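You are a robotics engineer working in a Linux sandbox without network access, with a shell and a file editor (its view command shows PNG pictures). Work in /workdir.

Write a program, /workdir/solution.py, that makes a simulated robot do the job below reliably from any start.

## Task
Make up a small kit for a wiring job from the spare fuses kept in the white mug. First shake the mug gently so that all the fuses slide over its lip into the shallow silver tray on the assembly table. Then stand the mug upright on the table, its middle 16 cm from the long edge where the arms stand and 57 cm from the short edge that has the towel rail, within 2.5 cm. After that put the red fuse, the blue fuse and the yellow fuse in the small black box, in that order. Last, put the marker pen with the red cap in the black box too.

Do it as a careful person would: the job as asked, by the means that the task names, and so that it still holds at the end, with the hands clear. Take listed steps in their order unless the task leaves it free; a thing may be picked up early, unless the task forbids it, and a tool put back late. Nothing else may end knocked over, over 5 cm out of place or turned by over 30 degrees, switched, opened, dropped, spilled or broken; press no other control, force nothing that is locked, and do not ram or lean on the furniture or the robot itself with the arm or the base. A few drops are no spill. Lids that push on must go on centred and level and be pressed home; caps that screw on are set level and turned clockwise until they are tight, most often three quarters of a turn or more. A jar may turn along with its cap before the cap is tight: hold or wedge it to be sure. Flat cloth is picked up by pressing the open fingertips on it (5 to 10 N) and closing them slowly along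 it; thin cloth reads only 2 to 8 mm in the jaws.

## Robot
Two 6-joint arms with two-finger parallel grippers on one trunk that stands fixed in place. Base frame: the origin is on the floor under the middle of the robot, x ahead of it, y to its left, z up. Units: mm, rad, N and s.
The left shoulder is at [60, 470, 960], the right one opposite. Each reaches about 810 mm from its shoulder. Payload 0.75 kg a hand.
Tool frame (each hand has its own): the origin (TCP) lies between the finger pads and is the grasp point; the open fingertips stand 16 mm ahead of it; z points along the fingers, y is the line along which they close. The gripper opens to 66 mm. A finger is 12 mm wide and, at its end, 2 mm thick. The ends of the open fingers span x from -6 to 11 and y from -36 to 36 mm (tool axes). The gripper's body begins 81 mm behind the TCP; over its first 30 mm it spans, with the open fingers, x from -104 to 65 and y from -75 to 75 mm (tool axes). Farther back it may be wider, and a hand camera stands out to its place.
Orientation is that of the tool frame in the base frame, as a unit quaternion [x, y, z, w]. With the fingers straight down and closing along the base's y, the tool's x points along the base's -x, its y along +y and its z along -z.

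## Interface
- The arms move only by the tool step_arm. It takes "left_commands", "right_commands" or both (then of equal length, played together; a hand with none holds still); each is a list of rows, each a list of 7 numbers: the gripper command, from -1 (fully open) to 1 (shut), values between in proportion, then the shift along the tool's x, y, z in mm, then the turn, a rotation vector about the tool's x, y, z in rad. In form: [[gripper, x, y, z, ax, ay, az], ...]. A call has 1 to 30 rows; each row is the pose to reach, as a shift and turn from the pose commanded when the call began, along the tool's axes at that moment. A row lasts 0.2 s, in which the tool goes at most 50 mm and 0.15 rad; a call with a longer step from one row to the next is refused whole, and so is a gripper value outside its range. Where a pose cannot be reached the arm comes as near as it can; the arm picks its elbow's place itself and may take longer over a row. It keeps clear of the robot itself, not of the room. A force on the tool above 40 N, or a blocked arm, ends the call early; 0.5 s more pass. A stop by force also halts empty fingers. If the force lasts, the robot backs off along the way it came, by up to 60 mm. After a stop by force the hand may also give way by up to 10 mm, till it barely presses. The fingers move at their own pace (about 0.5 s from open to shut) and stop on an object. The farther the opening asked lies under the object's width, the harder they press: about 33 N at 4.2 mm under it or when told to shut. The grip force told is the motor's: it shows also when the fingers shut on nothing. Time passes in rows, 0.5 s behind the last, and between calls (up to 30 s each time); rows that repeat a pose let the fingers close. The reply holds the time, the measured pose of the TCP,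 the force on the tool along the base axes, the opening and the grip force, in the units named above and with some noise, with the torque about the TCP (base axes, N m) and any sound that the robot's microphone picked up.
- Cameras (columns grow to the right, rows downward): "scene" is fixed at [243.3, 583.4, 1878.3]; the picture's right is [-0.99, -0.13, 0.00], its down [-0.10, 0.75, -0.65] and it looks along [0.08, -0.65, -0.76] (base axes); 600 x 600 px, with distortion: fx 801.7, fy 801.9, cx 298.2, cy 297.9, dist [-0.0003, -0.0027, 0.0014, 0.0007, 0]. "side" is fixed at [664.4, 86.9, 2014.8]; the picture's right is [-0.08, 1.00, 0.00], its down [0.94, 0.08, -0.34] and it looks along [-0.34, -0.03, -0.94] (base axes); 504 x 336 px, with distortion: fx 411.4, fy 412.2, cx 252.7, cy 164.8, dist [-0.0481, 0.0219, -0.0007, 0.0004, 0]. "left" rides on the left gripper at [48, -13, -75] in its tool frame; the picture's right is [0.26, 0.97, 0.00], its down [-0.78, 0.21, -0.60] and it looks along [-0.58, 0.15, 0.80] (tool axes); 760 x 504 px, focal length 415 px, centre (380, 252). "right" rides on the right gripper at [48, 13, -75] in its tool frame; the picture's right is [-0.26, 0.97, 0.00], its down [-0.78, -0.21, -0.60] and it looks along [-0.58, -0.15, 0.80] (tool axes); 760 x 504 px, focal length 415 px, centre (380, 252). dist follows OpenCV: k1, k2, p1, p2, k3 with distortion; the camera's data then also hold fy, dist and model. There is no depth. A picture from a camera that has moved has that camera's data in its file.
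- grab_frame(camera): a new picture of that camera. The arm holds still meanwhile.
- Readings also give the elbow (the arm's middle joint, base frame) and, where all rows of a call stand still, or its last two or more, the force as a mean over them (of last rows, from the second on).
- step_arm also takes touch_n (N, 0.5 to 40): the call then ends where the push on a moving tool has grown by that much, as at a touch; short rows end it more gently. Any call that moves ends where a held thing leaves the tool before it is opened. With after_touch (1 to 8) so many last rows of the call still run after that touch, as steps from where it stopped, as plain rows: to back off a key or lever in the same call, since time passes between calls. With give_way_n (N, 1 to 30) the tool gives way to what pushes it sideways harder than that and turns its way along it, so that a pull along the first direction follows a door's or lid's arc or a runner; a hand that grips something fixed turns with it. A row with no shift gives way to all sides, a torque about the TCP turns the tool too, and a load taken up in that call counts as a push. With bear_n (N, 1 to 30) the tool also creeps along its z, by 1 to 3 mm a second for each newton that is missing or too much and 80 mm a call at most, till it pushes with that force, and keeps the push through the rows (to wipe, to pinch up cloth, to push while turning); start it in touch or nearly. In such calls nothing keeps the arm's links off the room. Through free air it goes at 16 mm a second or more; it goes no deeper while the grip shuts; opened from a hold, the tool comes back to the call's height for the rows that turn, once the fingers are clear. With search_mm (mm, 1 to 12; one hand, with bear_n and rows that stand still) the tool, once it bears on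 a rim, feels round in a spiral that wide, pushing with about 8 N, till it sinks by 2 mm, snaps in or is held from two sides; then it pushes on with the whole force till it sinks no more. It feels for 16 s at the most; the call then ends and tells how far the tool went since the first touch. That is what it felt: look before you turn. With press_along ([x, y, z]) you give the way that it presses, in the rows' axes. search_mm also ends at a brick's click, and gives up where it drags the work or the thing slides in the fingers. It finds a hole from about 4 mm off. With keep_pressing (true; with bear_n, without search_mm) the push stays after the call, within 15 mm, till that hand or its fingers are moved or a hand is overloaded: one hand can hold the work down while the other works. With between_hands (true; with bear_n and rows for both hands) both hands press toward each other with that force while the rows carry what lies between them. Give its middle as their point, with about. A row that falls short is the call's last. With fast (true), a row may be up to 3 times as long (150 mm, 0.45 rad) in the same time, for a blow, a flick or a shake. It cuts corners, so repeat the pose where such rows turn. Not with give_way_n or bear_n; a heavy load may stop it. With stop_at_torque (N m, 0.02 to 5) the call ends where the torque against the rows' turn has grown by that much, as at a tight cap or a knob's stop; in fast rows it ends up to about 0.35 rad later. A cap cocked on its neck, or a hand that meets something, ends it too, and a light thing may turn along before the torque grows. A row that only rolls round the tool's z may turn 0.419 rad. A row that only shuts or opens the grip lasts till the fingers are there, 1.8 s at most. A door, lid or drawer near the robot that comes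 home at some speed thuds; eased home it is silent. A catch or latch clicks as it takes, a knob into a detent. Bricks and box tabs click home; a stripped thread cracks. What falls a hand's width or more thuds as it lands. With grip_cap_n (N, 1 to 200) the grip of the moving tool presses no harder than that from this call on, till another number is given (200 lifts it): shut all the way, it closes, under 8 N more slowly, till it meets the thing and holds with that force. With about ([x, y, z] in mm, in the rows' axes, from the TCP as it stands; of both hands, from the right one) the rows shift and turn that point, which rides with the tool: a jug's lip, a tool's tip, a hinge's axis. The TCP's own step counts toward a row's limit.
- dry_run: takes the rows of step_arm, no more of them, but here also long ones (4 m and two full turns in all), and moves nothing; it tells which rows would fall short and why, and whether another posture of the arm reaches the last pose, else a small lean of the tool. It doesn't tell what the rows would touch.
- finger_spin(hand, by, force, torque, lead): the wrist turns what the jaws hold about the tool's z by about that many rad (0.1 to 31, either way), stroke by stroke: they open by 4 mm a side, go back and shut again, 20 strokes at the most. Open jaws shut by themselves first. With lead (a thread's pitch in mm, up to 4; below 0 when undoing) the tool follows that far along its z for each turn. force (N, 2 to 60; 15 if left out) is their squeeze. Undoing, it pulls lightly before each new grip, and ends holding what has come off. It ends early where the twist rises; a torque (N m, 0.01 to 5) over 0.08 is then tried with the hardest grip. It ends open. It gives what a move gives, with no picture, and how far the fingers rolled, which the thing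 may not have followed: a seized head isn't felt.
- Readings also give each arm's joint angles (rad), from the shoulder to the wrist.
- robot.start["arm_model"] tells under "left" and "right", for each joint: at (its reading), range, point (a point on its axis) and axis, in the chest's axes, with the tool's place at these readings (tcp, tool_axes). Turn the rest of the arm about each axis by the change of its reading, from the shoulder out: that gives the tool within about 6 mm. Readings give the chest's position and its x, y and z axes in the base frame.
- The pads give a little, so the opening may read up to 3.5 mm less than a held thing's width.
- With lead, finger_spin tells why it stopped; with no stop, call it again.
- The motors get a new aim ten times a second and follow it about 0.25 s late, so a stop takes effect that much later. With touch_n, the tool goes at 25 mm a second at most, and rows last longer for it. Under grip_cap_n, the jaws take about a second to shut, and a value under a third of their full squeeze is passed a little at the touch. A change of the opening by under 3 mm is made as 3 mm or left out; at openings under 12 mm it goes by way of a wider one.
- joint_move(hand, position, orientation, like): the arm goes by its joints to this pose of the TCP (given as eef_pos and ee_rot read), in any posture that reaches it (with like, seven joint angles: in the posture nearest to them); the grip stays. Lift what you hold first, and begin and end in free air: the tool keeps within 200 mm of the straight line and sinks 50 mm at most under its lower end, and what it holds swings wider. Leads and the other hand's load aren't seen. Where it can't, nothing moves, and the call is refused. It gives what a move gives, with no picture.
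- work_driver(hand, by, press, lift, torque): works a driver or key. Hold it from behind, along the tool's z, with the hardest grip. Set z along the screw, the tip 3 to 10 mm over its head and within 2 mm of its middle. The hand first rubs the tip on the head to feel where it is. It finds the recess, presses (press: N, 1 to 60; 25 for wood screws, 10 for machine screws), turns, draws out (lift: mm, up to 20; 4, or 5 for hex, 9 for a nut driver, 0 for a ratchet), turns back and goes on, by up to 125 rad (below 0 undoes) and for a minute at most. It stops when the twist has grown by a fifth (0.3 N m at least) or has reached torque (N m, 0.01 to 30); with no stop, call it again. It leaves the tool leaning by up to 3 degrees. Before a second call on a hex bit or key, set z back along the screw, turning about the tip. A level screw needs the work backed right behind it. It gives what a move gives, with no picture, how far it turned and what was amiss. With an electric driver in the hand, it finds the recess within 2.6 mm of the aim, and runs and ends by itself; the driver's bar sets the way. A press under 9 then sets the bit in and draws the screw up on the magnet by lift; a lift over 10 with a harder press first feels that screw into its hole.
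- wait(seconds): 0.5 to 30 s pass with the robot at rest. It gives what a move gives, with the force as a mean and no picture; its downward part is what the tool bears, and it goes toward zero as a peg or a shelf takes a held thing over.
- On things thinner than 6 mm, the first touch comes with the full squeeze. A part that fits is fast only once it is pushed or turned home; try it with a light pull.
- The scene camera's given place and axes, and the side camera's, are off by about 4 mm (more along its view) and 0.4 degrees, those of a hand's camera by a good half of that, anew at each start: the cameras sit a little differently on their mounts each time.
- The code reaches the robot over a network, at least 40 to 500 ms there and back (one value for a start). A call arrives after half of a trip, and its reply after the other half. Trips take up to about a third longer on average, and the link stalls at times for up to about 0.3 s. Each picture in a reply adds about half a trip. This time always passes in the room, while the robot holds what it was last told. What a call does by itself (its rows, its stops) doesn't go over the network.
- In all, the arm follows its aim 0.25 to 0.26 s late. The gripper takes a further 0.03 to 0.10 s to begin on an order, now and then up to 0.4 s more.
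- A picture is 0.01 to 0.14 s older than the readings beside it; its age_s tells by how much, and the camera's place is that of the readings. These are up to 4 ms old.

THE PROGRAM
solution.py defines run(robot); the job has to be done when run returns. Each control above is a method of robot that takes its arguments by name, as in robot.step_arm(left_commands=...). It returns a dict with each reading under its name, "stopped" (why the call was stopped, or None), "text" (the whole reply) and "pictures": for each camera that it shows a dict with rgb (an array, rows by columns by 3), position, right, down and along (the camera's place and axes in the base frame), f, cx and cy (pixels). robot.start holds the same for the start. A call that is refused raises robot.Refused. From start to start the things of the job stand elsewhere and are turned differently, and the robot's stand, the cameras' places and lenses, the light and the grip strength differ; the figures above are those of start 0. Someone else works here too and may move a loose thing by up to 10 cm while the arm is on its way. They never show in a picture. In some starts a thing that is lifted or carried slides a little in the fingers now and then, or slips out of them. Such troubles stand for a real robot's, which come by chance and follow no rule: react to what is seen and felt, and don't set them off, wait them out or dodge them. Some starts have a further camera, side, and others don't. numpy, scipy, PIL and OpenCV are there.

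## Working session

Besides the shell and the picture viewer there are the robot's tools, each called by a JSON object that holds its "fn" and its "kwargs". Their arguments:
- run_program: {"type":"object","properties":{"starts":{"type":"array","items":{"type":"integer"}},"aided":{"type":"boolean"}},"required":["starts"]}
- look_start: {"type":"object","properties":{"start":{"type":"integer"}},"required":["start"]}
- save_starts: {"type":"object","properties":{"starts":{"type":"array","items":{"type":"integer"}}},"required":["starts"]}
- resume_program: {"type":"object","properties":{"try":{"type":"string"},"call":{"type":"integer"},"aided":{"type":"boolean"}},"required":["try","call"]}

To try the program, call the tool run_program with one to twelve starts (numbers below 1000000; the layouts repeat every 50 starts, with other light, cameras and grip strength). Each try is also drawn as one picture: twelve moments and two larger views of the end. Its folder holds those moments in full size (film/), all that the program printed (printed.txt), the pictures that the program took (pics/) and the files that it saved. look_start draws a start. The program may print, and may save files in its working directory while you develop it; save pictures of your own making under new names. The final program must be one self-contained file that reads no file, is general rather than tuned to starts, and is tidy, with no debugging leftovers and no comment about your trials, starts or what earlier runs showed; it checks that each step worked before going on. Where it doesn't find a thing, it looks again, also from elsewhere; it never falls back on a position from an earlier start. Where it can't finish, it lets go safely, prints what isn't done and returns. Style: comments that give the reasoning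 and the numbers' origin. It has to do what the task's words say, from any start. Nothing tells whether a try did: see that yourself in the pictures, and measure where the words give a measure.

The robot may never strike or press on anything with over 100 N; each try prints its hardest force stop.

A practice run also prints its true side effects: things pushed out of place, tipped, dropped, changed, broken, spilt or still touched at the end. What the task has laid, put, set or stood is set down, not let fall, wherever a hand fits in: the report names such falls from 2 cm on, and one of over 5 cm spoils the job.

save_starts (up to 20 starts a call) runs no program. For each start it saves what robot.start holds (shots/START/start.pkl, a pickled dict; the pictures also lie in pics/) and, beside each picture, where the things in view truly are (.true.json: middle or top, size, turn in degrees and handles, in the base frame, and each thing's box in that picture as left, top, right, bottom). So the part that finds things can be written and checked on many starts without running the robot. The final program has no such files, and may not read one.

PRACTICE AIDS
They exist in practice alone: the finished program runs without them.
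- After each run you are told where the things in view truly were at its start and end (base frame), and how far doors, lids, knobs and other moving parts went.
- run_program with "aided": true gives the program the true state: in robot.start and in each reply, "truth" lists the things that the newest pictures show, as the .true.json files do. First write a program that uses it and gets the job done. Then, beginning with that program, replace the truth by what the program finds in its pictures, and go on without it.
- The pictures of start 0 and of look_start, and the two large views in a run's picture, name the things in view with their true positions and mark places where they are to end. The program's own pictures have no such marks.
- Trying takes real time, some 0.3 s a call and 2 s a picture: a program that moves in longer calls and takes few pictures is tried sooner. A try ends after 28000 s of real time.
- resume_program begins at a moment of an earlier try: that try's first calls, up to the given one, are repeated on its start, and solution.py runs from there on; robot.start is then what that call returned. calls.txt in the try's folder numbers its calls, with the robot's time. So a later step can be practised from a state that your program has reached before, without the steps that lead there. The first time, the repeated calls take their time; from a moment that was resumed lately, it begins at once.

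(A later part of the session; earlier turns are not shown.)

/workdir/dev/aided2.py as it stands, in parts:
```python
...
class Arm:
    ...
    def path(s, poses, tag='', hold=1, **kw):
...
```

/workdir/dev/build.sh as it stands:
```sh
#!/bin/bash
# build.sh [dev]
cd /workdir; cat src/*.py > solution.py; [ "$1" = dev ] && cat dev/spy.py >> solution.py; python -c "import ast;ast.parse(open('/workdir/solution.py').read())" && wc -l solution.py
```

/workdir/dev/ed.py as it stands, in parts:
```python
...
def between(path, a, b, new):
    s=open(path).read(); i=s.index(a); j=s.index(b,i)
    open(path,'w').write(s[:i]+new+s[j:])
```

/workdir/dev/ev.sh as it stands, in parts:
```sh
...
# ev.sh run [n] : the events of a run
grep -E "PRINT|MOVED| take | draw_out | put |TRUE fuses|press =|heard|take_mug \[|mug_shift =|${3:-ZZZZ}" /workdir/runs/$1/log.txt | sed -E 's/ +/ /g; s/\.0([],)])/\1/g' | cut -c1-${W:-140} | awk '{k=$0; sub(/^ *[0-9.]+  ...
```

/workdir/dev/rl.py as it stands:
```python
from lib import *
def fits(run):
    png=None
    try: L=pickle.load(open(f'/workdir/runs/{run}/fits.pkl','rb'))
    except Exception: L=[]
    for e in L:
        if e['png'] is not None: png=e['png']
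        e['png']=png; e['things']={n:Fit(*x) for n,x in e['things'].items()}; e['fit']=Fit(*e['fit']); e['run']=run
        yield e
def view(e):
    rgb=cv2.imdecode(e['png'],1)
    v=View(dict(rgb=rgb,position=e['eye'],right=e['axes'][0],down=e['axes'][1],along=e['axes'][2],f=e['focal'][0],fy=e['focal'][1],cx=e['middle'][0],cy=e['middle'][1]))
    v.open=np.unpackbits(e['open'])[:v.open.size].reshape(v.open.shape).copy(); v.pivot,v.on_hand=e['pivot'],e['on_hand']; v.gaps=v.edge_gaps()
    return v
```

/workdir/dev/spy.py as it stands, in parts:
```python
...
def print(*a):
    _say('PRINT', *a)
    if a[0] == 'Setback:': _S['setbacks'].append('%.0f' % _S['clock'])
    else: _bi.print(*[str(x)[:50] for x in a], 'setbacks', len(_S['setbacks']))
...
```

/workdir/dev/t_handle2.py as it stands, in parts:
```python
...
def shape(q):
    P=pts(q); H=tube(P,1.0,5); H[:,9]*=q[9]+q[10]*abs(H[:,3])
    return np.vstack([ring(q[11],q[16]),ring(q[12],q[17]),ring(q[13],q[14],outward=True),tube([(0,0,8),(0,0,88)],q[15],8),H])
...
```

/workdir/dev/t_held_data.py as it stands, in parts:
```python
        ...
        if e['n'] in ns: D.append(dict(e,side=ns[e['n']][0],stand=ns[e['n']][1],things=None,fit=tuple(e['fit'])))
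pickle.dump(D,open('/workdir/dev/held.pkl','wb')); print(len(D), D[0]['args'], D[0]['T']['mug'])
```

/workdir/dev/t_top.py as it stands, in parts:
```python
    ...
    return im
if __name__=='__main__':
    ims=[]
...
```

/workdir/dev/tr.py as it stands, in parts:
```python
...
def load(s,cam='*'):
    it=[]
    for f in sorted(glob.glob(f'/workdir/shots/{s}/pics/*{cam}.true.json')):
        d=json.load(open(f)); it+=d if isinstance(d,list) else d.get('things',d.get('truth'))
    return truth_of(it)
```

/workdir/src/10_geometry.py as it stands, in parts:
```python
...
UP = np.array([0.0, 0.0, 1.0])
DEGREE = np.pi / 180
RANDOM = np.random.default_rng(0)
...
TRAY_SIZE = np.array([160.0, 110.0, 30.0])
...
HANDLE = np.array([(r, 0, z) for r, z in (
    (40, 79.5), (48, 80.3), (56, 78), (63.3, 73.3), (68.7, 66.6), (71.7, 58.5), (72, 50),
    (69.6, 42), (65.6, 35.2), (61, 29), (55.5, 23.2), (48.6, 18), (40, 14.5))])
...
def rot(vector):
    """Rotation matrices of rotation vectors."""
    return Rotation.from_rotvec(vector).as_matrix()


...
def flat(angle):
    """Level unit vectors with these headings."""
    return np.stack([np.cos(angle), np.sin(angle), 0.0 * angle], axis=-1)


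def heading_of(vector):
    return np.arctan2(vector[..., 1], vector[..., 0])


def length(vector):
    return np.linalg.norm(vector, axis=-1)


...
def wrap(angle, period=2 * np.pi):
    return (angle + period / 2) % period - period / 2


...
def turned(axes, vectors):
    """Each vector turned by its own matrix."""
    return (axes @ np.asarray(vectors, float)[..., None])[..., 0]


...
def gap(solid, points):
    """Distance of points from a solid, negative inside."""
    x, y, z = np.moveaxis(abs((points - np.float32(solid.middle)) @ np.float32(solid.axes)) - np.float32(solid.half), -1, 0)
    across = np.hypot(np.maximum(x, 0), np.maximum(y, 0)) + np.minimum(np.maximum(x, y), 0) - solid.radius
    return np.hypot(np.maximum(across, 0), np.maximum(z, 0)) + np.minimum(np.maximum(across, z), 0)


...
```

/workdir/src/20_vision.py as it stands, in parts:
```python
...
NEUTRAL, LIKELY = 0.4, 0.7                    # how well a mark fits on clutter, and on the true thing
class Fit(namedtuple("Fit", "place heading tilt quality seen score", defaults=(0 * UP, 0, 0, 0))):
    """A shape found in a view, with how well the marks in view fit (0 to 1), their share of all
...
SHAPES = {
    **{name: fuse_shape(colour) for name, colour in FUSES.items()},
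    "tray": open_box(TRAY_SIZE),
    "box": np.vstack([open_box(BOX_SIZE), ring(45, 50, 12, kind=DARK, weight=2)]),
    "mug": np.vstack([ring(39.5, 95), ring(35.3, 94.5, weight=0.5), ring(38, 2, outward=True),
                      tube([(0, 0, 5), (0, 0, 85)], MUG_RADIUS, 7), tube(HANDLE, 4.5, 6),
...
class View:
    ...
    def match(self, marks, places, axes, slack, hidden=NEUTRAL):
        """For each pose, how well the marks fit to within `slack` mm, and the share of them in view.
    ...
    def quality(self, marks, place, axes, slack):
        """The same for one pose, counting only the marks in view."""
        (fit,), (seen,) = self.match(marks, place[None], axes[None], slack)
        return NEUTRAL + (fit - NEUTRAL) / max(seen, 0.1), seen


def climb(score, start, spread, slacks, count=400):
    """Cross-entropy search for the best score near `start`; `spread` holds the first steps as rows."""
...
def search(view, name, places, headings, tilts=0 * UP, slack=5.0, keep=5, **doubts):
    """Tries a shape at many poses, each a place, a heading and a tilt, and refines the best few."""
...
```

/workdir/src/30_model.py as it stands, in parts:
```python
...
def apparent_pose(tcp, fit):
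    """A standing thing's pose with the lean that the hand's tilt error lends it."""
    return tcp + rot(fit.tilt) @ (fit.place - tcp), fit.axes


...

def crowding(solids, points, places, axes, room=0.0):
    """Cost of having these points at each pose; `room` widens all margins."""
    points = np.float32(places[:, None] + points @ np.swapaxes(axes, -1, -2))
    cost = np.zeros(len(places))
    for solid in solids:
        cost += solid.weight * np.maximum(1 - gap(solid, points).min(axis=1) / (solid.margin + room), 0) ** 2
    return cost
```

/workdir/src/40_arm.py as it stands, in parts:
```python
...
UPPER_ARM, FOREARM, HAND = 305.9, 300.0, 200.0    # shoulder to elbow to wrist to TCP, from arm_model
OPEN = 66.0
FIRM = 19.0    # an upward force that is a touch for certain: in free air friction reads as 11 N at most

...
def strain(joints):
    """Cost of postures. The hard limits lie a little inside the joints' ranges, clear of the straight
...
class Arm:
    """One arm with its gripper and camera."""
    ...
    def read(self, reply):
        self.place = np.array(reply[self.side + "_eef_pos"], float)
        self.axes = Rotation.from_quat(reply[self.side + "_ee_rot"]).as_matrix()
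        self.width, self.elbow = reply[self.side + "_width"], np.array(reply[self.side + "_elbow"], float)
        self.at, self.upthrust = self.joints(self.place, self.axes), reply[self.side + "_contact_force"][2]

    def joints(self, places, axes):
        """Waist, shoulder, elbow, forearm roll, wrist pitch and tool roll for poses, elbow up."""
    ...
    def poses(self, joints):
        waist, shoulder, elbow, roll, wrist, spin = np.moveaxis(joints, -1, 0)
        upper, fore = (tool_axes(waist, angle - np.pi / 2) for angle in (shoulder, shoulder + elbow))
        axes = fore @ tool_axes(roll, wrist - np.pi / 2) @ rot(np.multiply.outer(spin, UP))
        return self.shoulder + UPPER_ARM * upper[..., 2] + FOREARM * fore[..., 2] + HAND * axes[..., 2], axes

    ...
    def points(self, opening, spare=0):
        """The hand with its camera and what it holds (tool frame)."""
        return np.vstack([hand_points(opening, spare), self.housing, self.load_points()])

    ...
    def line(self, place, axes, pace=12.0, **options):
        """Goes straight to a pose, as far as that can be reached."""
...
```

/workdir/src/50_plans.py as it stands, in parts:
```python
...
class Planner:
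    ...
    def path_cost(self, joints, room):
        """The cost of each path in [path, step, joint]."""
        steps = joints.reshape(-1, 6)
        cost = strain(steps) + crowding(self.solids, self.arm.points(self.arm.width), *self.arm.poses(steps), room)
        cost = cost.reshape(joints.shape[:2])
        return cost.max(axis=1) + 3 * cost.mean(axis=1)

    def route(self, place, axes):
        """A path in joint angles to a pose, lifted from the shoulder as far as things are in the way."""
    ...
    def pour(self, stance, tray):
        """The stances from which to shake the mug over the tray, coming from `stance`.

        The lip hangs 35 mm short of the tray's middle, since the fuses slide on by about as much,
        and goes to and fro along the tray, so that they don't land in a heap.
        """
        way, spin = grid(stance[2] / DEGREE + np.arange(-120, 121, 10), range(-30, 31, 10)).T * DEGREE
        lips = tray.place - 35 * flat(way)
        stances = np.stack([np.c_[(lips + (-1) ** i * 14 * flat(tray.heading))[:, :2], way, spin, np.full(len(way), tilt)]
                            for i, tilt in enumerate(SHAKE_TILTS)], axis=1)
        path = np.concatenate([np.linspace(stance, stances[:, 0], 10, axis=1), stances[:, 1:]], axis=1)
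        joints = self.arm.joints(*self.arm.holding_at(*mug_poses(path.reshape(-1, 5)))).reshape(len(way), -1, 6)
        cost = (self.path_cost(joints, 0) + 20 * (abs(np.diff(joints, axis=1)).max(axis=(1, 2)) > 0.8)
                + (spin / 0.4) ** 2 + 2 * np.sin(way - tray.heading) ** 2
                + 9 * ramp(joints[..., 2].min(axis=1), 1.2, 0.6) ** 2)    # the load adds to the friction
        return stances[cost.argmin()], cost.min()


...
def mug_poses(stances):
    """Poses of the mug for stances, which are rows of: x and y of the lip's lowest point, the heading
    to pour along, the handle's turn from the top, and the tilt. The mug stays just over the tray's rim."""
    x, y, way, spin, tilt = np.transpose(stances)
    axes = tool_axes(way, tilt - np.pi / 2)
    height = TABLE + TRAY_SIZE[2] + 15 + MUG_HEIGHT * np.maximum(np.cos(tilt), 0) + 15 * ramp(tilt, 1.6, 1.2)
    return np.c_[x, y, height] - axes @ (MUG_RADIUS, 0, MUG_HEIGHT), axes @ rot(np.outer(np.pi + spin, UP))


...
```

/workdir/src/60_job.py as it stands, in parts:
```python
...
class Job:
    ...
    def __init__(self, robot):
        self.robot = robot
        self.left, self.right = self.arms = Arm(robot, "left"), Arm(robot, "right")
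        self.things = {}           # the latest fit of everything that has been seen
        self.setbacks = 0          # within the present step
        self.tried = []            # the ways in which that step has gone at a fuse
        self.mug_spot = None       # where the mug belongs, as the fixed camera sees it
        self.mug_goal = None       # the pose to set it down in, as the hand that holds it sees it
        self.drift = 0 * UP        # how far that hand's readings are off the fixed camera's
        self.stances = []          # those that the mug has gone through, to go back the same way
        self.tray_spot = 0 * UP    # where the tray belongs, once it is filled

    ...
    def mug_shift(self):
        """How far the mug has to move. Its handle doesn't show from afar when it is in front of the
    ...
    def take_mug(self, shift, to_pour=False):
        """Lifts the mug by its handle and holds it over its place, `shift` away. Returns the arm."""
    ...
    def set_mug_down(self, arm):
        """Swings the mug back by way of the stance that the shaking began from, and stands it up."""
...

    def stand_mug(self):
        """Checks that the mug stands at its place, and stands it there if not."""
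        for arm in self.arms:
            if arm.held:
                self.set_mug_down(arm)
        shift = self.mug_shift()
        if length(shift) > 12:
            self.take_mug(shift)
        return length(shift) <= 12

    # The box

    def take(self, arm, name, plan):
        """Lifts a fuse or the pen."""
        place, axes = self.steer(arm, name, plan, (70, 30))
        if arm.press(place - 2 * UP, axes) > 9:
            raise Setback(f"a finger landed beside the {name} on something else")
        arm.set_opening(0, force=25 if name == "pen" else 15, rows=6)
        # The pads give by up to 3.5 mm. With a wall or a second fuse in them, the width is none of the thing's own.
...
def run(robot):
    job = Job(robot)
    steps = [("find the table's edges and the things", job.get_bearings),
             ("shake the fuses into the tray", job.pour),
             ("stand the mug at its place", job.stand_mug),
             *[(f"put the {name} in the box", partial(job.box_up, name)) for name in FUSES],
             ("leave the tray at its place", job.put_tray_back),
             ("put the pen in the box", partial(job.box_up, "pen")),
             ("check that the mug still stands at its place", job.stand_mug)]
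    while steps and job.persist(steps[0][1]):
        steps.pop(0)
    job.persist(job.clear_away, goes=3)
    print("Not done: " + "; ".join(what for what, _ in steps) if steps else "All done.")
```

```bash
cd /workdir/dev && cat > t_held.py <<'EOF'
from rl import *
D=pickle.load(open('/workdir/dev/held.pkl','rb'))
class R: pass
r=R(); r.start=pickle.load(open('/workdir/shots/0/start.pkl','rb')); ARM={s:Arm(r,s) for s in ('left','right')}
T0=[e['T']['mug'] for e in fits('030_start55') if e['n']==10][0]
a=np.radians(T0['yaw']); HREL=rot(-a*UP)@(np.array(T0['handles'][0])-T0['centre'])
def judge(e,place,axes):
    """errors: droop, tilt magnitude, yaw"""
    o=e['T']['mug']; ht=np.r_[np.radians(e['stand'][0]),0]
    A=rot(-np.radians(e['stand'][2])*UP)@rot(-ht)@axes
    v=np.array(o['handles'][0])-o['centre']; w=A@HREL
    el=lambda v:np.degrees(np.arctan2(v[2],length(v[:2])))
    return el(w)-el(v), np.degrees(np.arccos(A[2,2]))-o['tilt'], np.degrees(wrap(heading_of(w)-heading_of(v)))
def guess_of(e):
    g=Fit(*e['args'][0]); return apparent_pose(e['pivot'],g)
def tool_of(e): return e['pivot'], e['axes'].T@ARM[e['side']].eye_axes
def report(name,E):
    E=np.array(E); print(name,'rms',np.sqrt((E**2).mean(0)),'mean',E.mean(0),'p90',np.percentile(abs(E),90,axis=0),'max',abs(E).max(0),flush=True)
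FINE=line(HANDLE,2)[:,:3]
def held(view,tool,pose,P):
    (tcp,frame),(place,axes)=tool,pose
    def unpack(tries):
        turns=rot(tries[:,:3]); return tcp+turned(turns,place-tcp)+tries[:,3:], turns@axes
    scales=np.r_[[P['turn']*DEGREE]*3,[P['shift']]*3]
    def score(tries,slack):
        places,ax=unpack(tries)
        handle=(places[:,None]+FINE@np.swapaxes(ax,1,2)-tcp)@frame
        miss=length((handle-(3,0,2))/(2,P['y'],P['z'])).min(axis=1)
        doubt=np.log1p((tries/scales)**2/2).sum(axis=1)+P['w']*miss**2
        return view.match(SHAPES['mug'],places,ax,slack,P['hidden'])[0]-P['k']*doubt
    slacks=np.geomspace(3,0.5,16)
    tries=RANDOM.normal(size=(2000,6))*scales; tries=tries[np.argsort(-score(tries,3))[:4]]
    tops=np.array([climb(score,t,np.diag(scales)/2,slacks) for t in tries])
    best=tops[[score(tops,1).argmax()]]; p,a=unpack(best)
    return p[0],a[0],view.quality(SHAPES['mug'],p[0],a[0],1)
if __name__=='__main__':
    print(HREL)
    report('guess',[judge(e,*guess_of(e)) for e in D])
    report('old',[judge(e,*apparent_pose(e['pivot'],Fit(*e['fit']))) for e in D])
    V=[view(e) for e in D]
    base=dict(turn=12,shift=5,y=2,z=6,w=0.5,hidden=LIKELY,k=0.006)
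    for ch in ({},):
        P={**base,**ch}; E=[];Q=[]
        for e,v in zip(D,V):
            p,a,q=held(v,tool_of(e),guess_of(e),P); E.append(judge(e,p,a)); Q.append(q[0])
        report(str(ch),E); print('q',np.percentile(Q,[0,10,50,90])*100)
        for e,x,q in zip(D,E,Q):
            if abs(np.array(x)).max()>7: print(e['run'],e['n'],np.array(x),'%.2f'%q,e['T']['mug']['tilt'])
EOF
export OMP_NUM_THREADS=1 OPENBLAS_NUM_THREADS=1; time python t_held.py
```

```text
[54. -0.  8.]
guess rms [6.  7.6 6.3] mean [-4.5 -5.9 -3.6] p90 [ 9.6 11.4  8.8] max [19.4 25.3 20.9]
old rms [4.4 5.5 6.4] mean [-2.9 -3.4 -3.7] p90 [7.7 7.7 9.1] max [13.5 24.9 18.6]bash: 11491 Killed                     python t_held.py

real	1m12.428s
user	0m46.236s
sys	0m9.180s
```

```bash
cd /workdir/dev && python - <<'EOF'
s=open('t_held.py').read()
s=s[:s.index("    V=[view(e)")]+'''    base=dict(turn=12,shift=5,y=2,z=6,w=0.5,hidden=LIKELY,k=0.006)
    CH=eval(sys.argv[1]); E=[[] for _ in CH]; Q=[[] for _ in CH]
    for e in D:
        v=view(e)
        for i,ch in enumerate(CH):
            p,a,q=held(v,tool_of(e),guess_of(e),{**base,**ch}); E[i].append(judge(e,p,a)); Q[i].append(q[0])
    for ch,EE,QQ in zip(CH,E,Q):
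        report(str(ch),EE); print('q',np.percentile(QQ,[0,10,50,90])*100)
        if len(CH)==1:
          for e,x,q in zip(D,EE,QQ):
            if abs(np.array(x)).max()>8: print(e['run'],e['n'],np.array(x),'%.2f'%q,e['T']['mug']['tilt'])
'''
open('t_held.py','w').write(s)
EOF
export OMP_NUM_THREADS=1 OPENBLAS_NUM_THREADS=1; time python t_held.py '[{}]'
```

```text
[54. -0.  8.]
guess rms [6.  7.6 6.3] mean [-4.5 -5.9 -3.6] p90 [ 9.6 11.4  8.8] max [19.4 25.3 20.9]
old rms [4.4 5.5 6.4] mean [-2.9 -3.4 -3.7] p90 [7.7 7.7 9.1] max [13.5 24.9 18.6]
{} rms [3.6 5.1 7.5] mean [-2.1 -1.6 -3.2] p90 [ 5.6  7.4 11.9] max [11.9 21.3 21.5]
q [69.2 72.7 77.8 86.9]
026_start22 12 [ -0.5  -1.2 -13.9] 0.86 5
026_start22 18 [ -0.6  -3.2 -15.6] 0.88 12
026_start23 18 [ 3.6  8.3 -1.1] 0.72 8
026_start24 18 [-1.3 -8.9 -2.5] 0.80 11
026_start26 12 [ -3.3  -4.9 -17.9] 0.77 14
026_start26 18 [ -7.    0.8 -17.4] 0.75 3
026_start27 18 [-1.  -8.3 -5.3] 0.72 13
026_start84 12 [ -3.7  -3.2 -12. ] 0.76 11
026_start84 18 [-10.2   0.7 -11.7] 0.77 11
026_start84 28 [-6.1 -3.6  9. ] 0.89 6
026_start84 29 [-0.9 13.  -5.4] 0.88 1
027_start22 18 [-1.7 -1.9 -9.6] 0.88 7
027_start29 12 [-3.3 -4.5 10.1] 0.85 10
027_start30 12 [-1.4 -4.7 -8.1] 0.78 9
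027_start30 18 [-3.4 -6.4 -9.5] 0.73 8
027_start31 12 [ -2.3  -3.6 -10.5] 0.69 7
027_start31 18 [ -3.3   1.7 -10.1] 0.73 5
027_start35 12 [ -6.6  -1.8 -13.5] 0.70 5
027_start67 18 [ -1.1 -10.4  -2. ] 0.80 14
027_start84 12 [-5.6 -0.9 -9.9] 0.77 5
027_start84 18 [-3.1  2.6 -9.2] 0.80 7
028_start36 12 [-2.7 -2.8 -8.3] 0.79 16
028_start37 12 [ -4.1  -3.6 -10.8] 0.74 7
028_start41 29 [-11.9   5.4  -2.3] 0.80 6
028_start42 18 [ 1.1 -0.2  8.7] 0.86 8
028_start43 12 [-4.3 -4.1 -9.4] 0.79 9
028_start44 36 [ -4.    2.8 -12.4] 0.83 12
028_start44 42 [ -5.3  -1.6 -11.9] 0.86 6
028_start45 12 [-8.2 -1.4 -9.7] 0.77 6
028_start45 18 [ -4.4   3.6 -13.8] 0.79 3
028_start46 12 [ 8.4  7.1 14.1] 0.78 7
028_start46 18 [ -1.9 -12.2  -2.3] 0.75 13
028_start48 12 [-3.6 -3.7 -8.2] 0.80 12
028_start48 34 [ -5.9  -5.7 -14. ] 0.75 12
028_start49 12 [-4.7 -2.  11.8] 0.84 7
028_start49 18 [-3.3 -6.5 11.4] 0.84 8
028_start52 14 [-2.6  0.7 -9.1] 0.72 5
030_start36 64 [-6.3 -7.3  8.5] 0.71 9
030_start42 18 [-2.  -4.1  9.9] 0.88 9
030_start44 29 [ 2.  -8.1 -4.1] 0.85 12
030_start49 18 [-5.5 -4.1  9.7] 0.82 12
030_start54 18 [-1.8 -7.7 -8.6] 0.80 8
030_start55 12 [-10.7 -14.9  -2.9] 0.77 27
030_start55 18 [ -3.4 -21.3  -8.9] 0.79 28
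030_start60 12 [ -1.1  -1.7 -12.5] 0.78 6
030_start60 43 [ -4.6  -4.9 -10.5] 0.88 13
030_start61 12 [ -2.4  -7.5 -12.7] 0.74 14
030_start61 18 [-10.  -17.8 -21.5] 0.78 25
real	2m56.308s
user	2m49.960s
sys	0m1.212s
```

```bash
cd /workdir && grep -E "tray_stays|TRUE fuses" runs/030_start60/log.txt | head -7 | sed -E 's/ +/ /g; s/\.0([],)])/\1/g' | cut -c1-220; cat > dev/t_land.py <<'EOF'
from rl import *
import re
A=[]
for f in sorted(glob.glob(sys.argv[1] if len(sys.argv)>1 else '/workdir/runs/0[23]*_start*/log.txt')):
    way=None; tray=None; z=[]
    for l in open(f):
        m=re.search(r'swing_mug \w+ \[([^\]]+)\] 4',l)
        if m: st=np.array(m.group(1).split(),float); way=st[2]
        m=re.search(r'(search|refine) tray \[([^\]]+)\] h (-?\d+).*ERR \[([^\]]+)\] yaw (\S+)',l)
        if m: tray=Fit(np.array(m.group(2).split(),float)-np.array(m.group(4).split(),float),np.radians(float(m.group(3))-float(m.group(5))))
        if 'TRUE fuses' in l and way is not None:
            F=np.array([x[0] for x in eval(l.split('TRUE fuses')[1])])
            if len(F)==0: break
            d=F-tray.place; loc=d@rot(tray.heading*UP)
            out=(abs(loc[:,0])>80)|(abs(loc[:,1])>55)
            A.append((abs(np.sin(way-tray.heading)),(d@flat(way)).mean(),(d@flat(way)).max(),np.min(np.c_[76.5-abs(loc[:,0]),51.5-abs(loc[:,1])]),len(F),(F[:,2]>931).sum()))
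            if out.any() or len(F)<3: print(f.split('/')[-2],len(F),np.round(loc).tolist(),'sin %.2f'%A[-1][0])
            break
A=np.array(A)
for lo,hi in ((0,.35),(.35,.7),(.7,1.01)):
    B=A[(A[:,0]>=lo)&(A[:,0]<hi)]
    if len(B): print(lo,hi,len(B),'mean along %.0f sd %.0f, farthest %.0f; wall gap %.0f; raised %.2f'%(B[:,1].mean(),B[:,1].std(),B[:,2].mean(),B[:,3].mean(),B[:,5].mean()))
EOF
cd dev; python t_land.py
```

```text
 54.5 #13 tray_stays False seen 0.58 drop 0.70 true mug [398, -63, 1045] 85 read [ 398.9 -64.3 1045.4] fuses [[374, -87, 1010], [380, -66, 1013]]
 132.2 #21 tray_stays True seen 0.51 drop -0.02 true mug [327, -101, 1046] 82 read [ 325.8 -97.7 1046.9] fuses [[300, -117, 1010], [309, -99, 1013]]
 136.1 #22 tray_stays True seen 0.35 drop -0.03 true mug [337, -123, 1028] 97 read [ 336.2 -119.6 1029.3] fuses [[302, -142, 1000], [311, -124, 1000]]
 141.1 #23 tray_stays True seen 0.37 drop -0.02 true mug [346, -90, 1029] 105 read [ 346.6 -86.1 1031.7] fuses [[323, -96, 997], [352, -78, 982]]
 145.4 #24 tray_stays True seen 0.26 drop -0.05 true mug [350, -115, 1046] 112 read [ 349.9 -111.1 1048.9] fuses [[383, -93, 931], [484, 5, 939], [393, -32, 928]]
 150.8 #25 tray_stays True seen 0.36 drop -0.02 true mug [364, -78, 1031] 121 read [ 365.7 -72.9 1034.8] fuses [[383, -94, 928], [492, 16, 934], [393, -32, 928]]
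 193.5 TRUE fuses [([383, -94, 928], -49, 180), ([492, 16, 934], 40, 90), ([393, -32, 928], 128, 180)]
030_start60 3 [[-35.0, 13.0, 8.0], [64.0, -106.0, 14.0], [26.0, -2.0, 8.0]] sin 0.92
0 0.35 3 mean along 8 sd 4, farthest 38; wall gap 24; raised 1.00
0.35 0.7 19 mean along -7 sd 23, farthest 14; wall gap 19; raised 1.21
0.7 1.01 26 mean along -1 sd 17, farthest 20; wall gap 18; raised 1.08
```

```bash
cd /workdir && rm -rf src_bak7 && cp -r src src_bak7 && python - <<'EOF'
import sys
sys.path.insert(0,'/workdir/dev'); from ed import *
sub(P,'''        steps = joints.reshape(-1, 6)
        cost = strain(steps) + crowding(self.solids, self.arm.points(self.arm.width), *self.arm.poses(steps), room)
        cost = cost.reshape(joints.shape[:2])
''','''        steps = joints.reshape(-1, 6)
        places, axes = self.arm.poses(steps)
        cost = strain(steps) + crowding(self.solids, self.arm.points(self.arm.width), places, axes, room)
        cost += crowding(self.solids, -HAND * UP[None], places, axes, 25, WRIST_RADIUS)    # low when the mug is tipped
        cost = cost.reshape(joints.shape[:2])
''')
sub(M,'''def crowding(solids, points, places, axes, room=0.0):
    """Cost of having these points at each pose; `room` widens all margins."""''','''def crowding(solids, points, places, axes, room=0.0, radius=0.0):
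    """Cost of having balls of this radius at these points, for each pose; `room` widens all margins."""''')
sub(M,'''np.maximum(1 - gap(solid, points).min(axis=1) / (solid.margin + room), 0) ** 2''','''np.maximum(1 - (gap(solid, points).min(axis=1) - radius) / (solid.margin + room), 0) ** 2''')
sub(A,'''OPEN = 66.0
''','''WRIST_RADIUS = 68.0                               # with the motors round it
OPEN = 66.0
''')
sub(P,'''2 * np.sin(way - tray.heading) ** 2''','''3 * np.sin(way - tray.heading) ** 2''')
sub(P,'''TABLE + TRAY_SIZE[2] + 15 + MUG''','''TABLE + TRAY_SIZE[2] + 13 + MUG''')
between(J,'''    def stand_mug(self):''','''    # The box''','''    def stand_mug(self, within):
        """Checks that the mug stands within so many mm of its place, and stands it there if not.

        A miss under 25 mm comes from how the mug hangs in the fingers and tends to recur, so the next
        go aims past by half of it. Each go is also a risk, and has to be worth more than the last.
        """
        for arm in self.arms:
            if arm.held:
                self.set_mug_down(arm)
        shift = self.mug_shift()
        if length(self.mug_spot - self.things["mug"].place) < min(within + 2 * len(self.tried), 21):
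            return True
        self.tried.append(shift * (length(shift) < 25))
        self.take_mug(shift + np.sum(self.tried, axis=0) / 2)
        return False

''')
sub(J,'''("stand the mug at its place", job.stand_mug),''','''("stand the mug at its place", partial(job.stand_mug, 14)),''')
sub(J,'''("check that the mug still stands at its place", job.stand_mug)]''','''("check that the mug still stands at its place", partial(job.stand_mug, 21))]''')
sub(J,'''# the ways in which that step has gone at a fuse''','''# what that step has tried so far''')
EOF
grep -n -A16 "def stand_mug" src/60_job.py | tail -6; dev/build.sh dev; grep -h "mug_shift =" runs/02[6-8]*/log.txt runs/030*/log.txt | sed -E 's/.*= //' | tr -d '[]' | python -c "
import sys,numpy as np
A=np.array([l.split() for l in sys.stdin],float); print(len(A),np.percentile(np.hypot(A[:,0],A[:,1]),[25,50,75,90,95]))"
```

```text
353-            return True
354-        self.tried.append(shift * (length(shift) < 25))
355-        self.take_mug(shift + np.sum(self.tried, axis=0) / 2)
356-        return False
357-
358-    # The box
1616 solution.py
162 [ 3.12069152  5.86005263  8.90101035 11.06752005 13.63370154]
```

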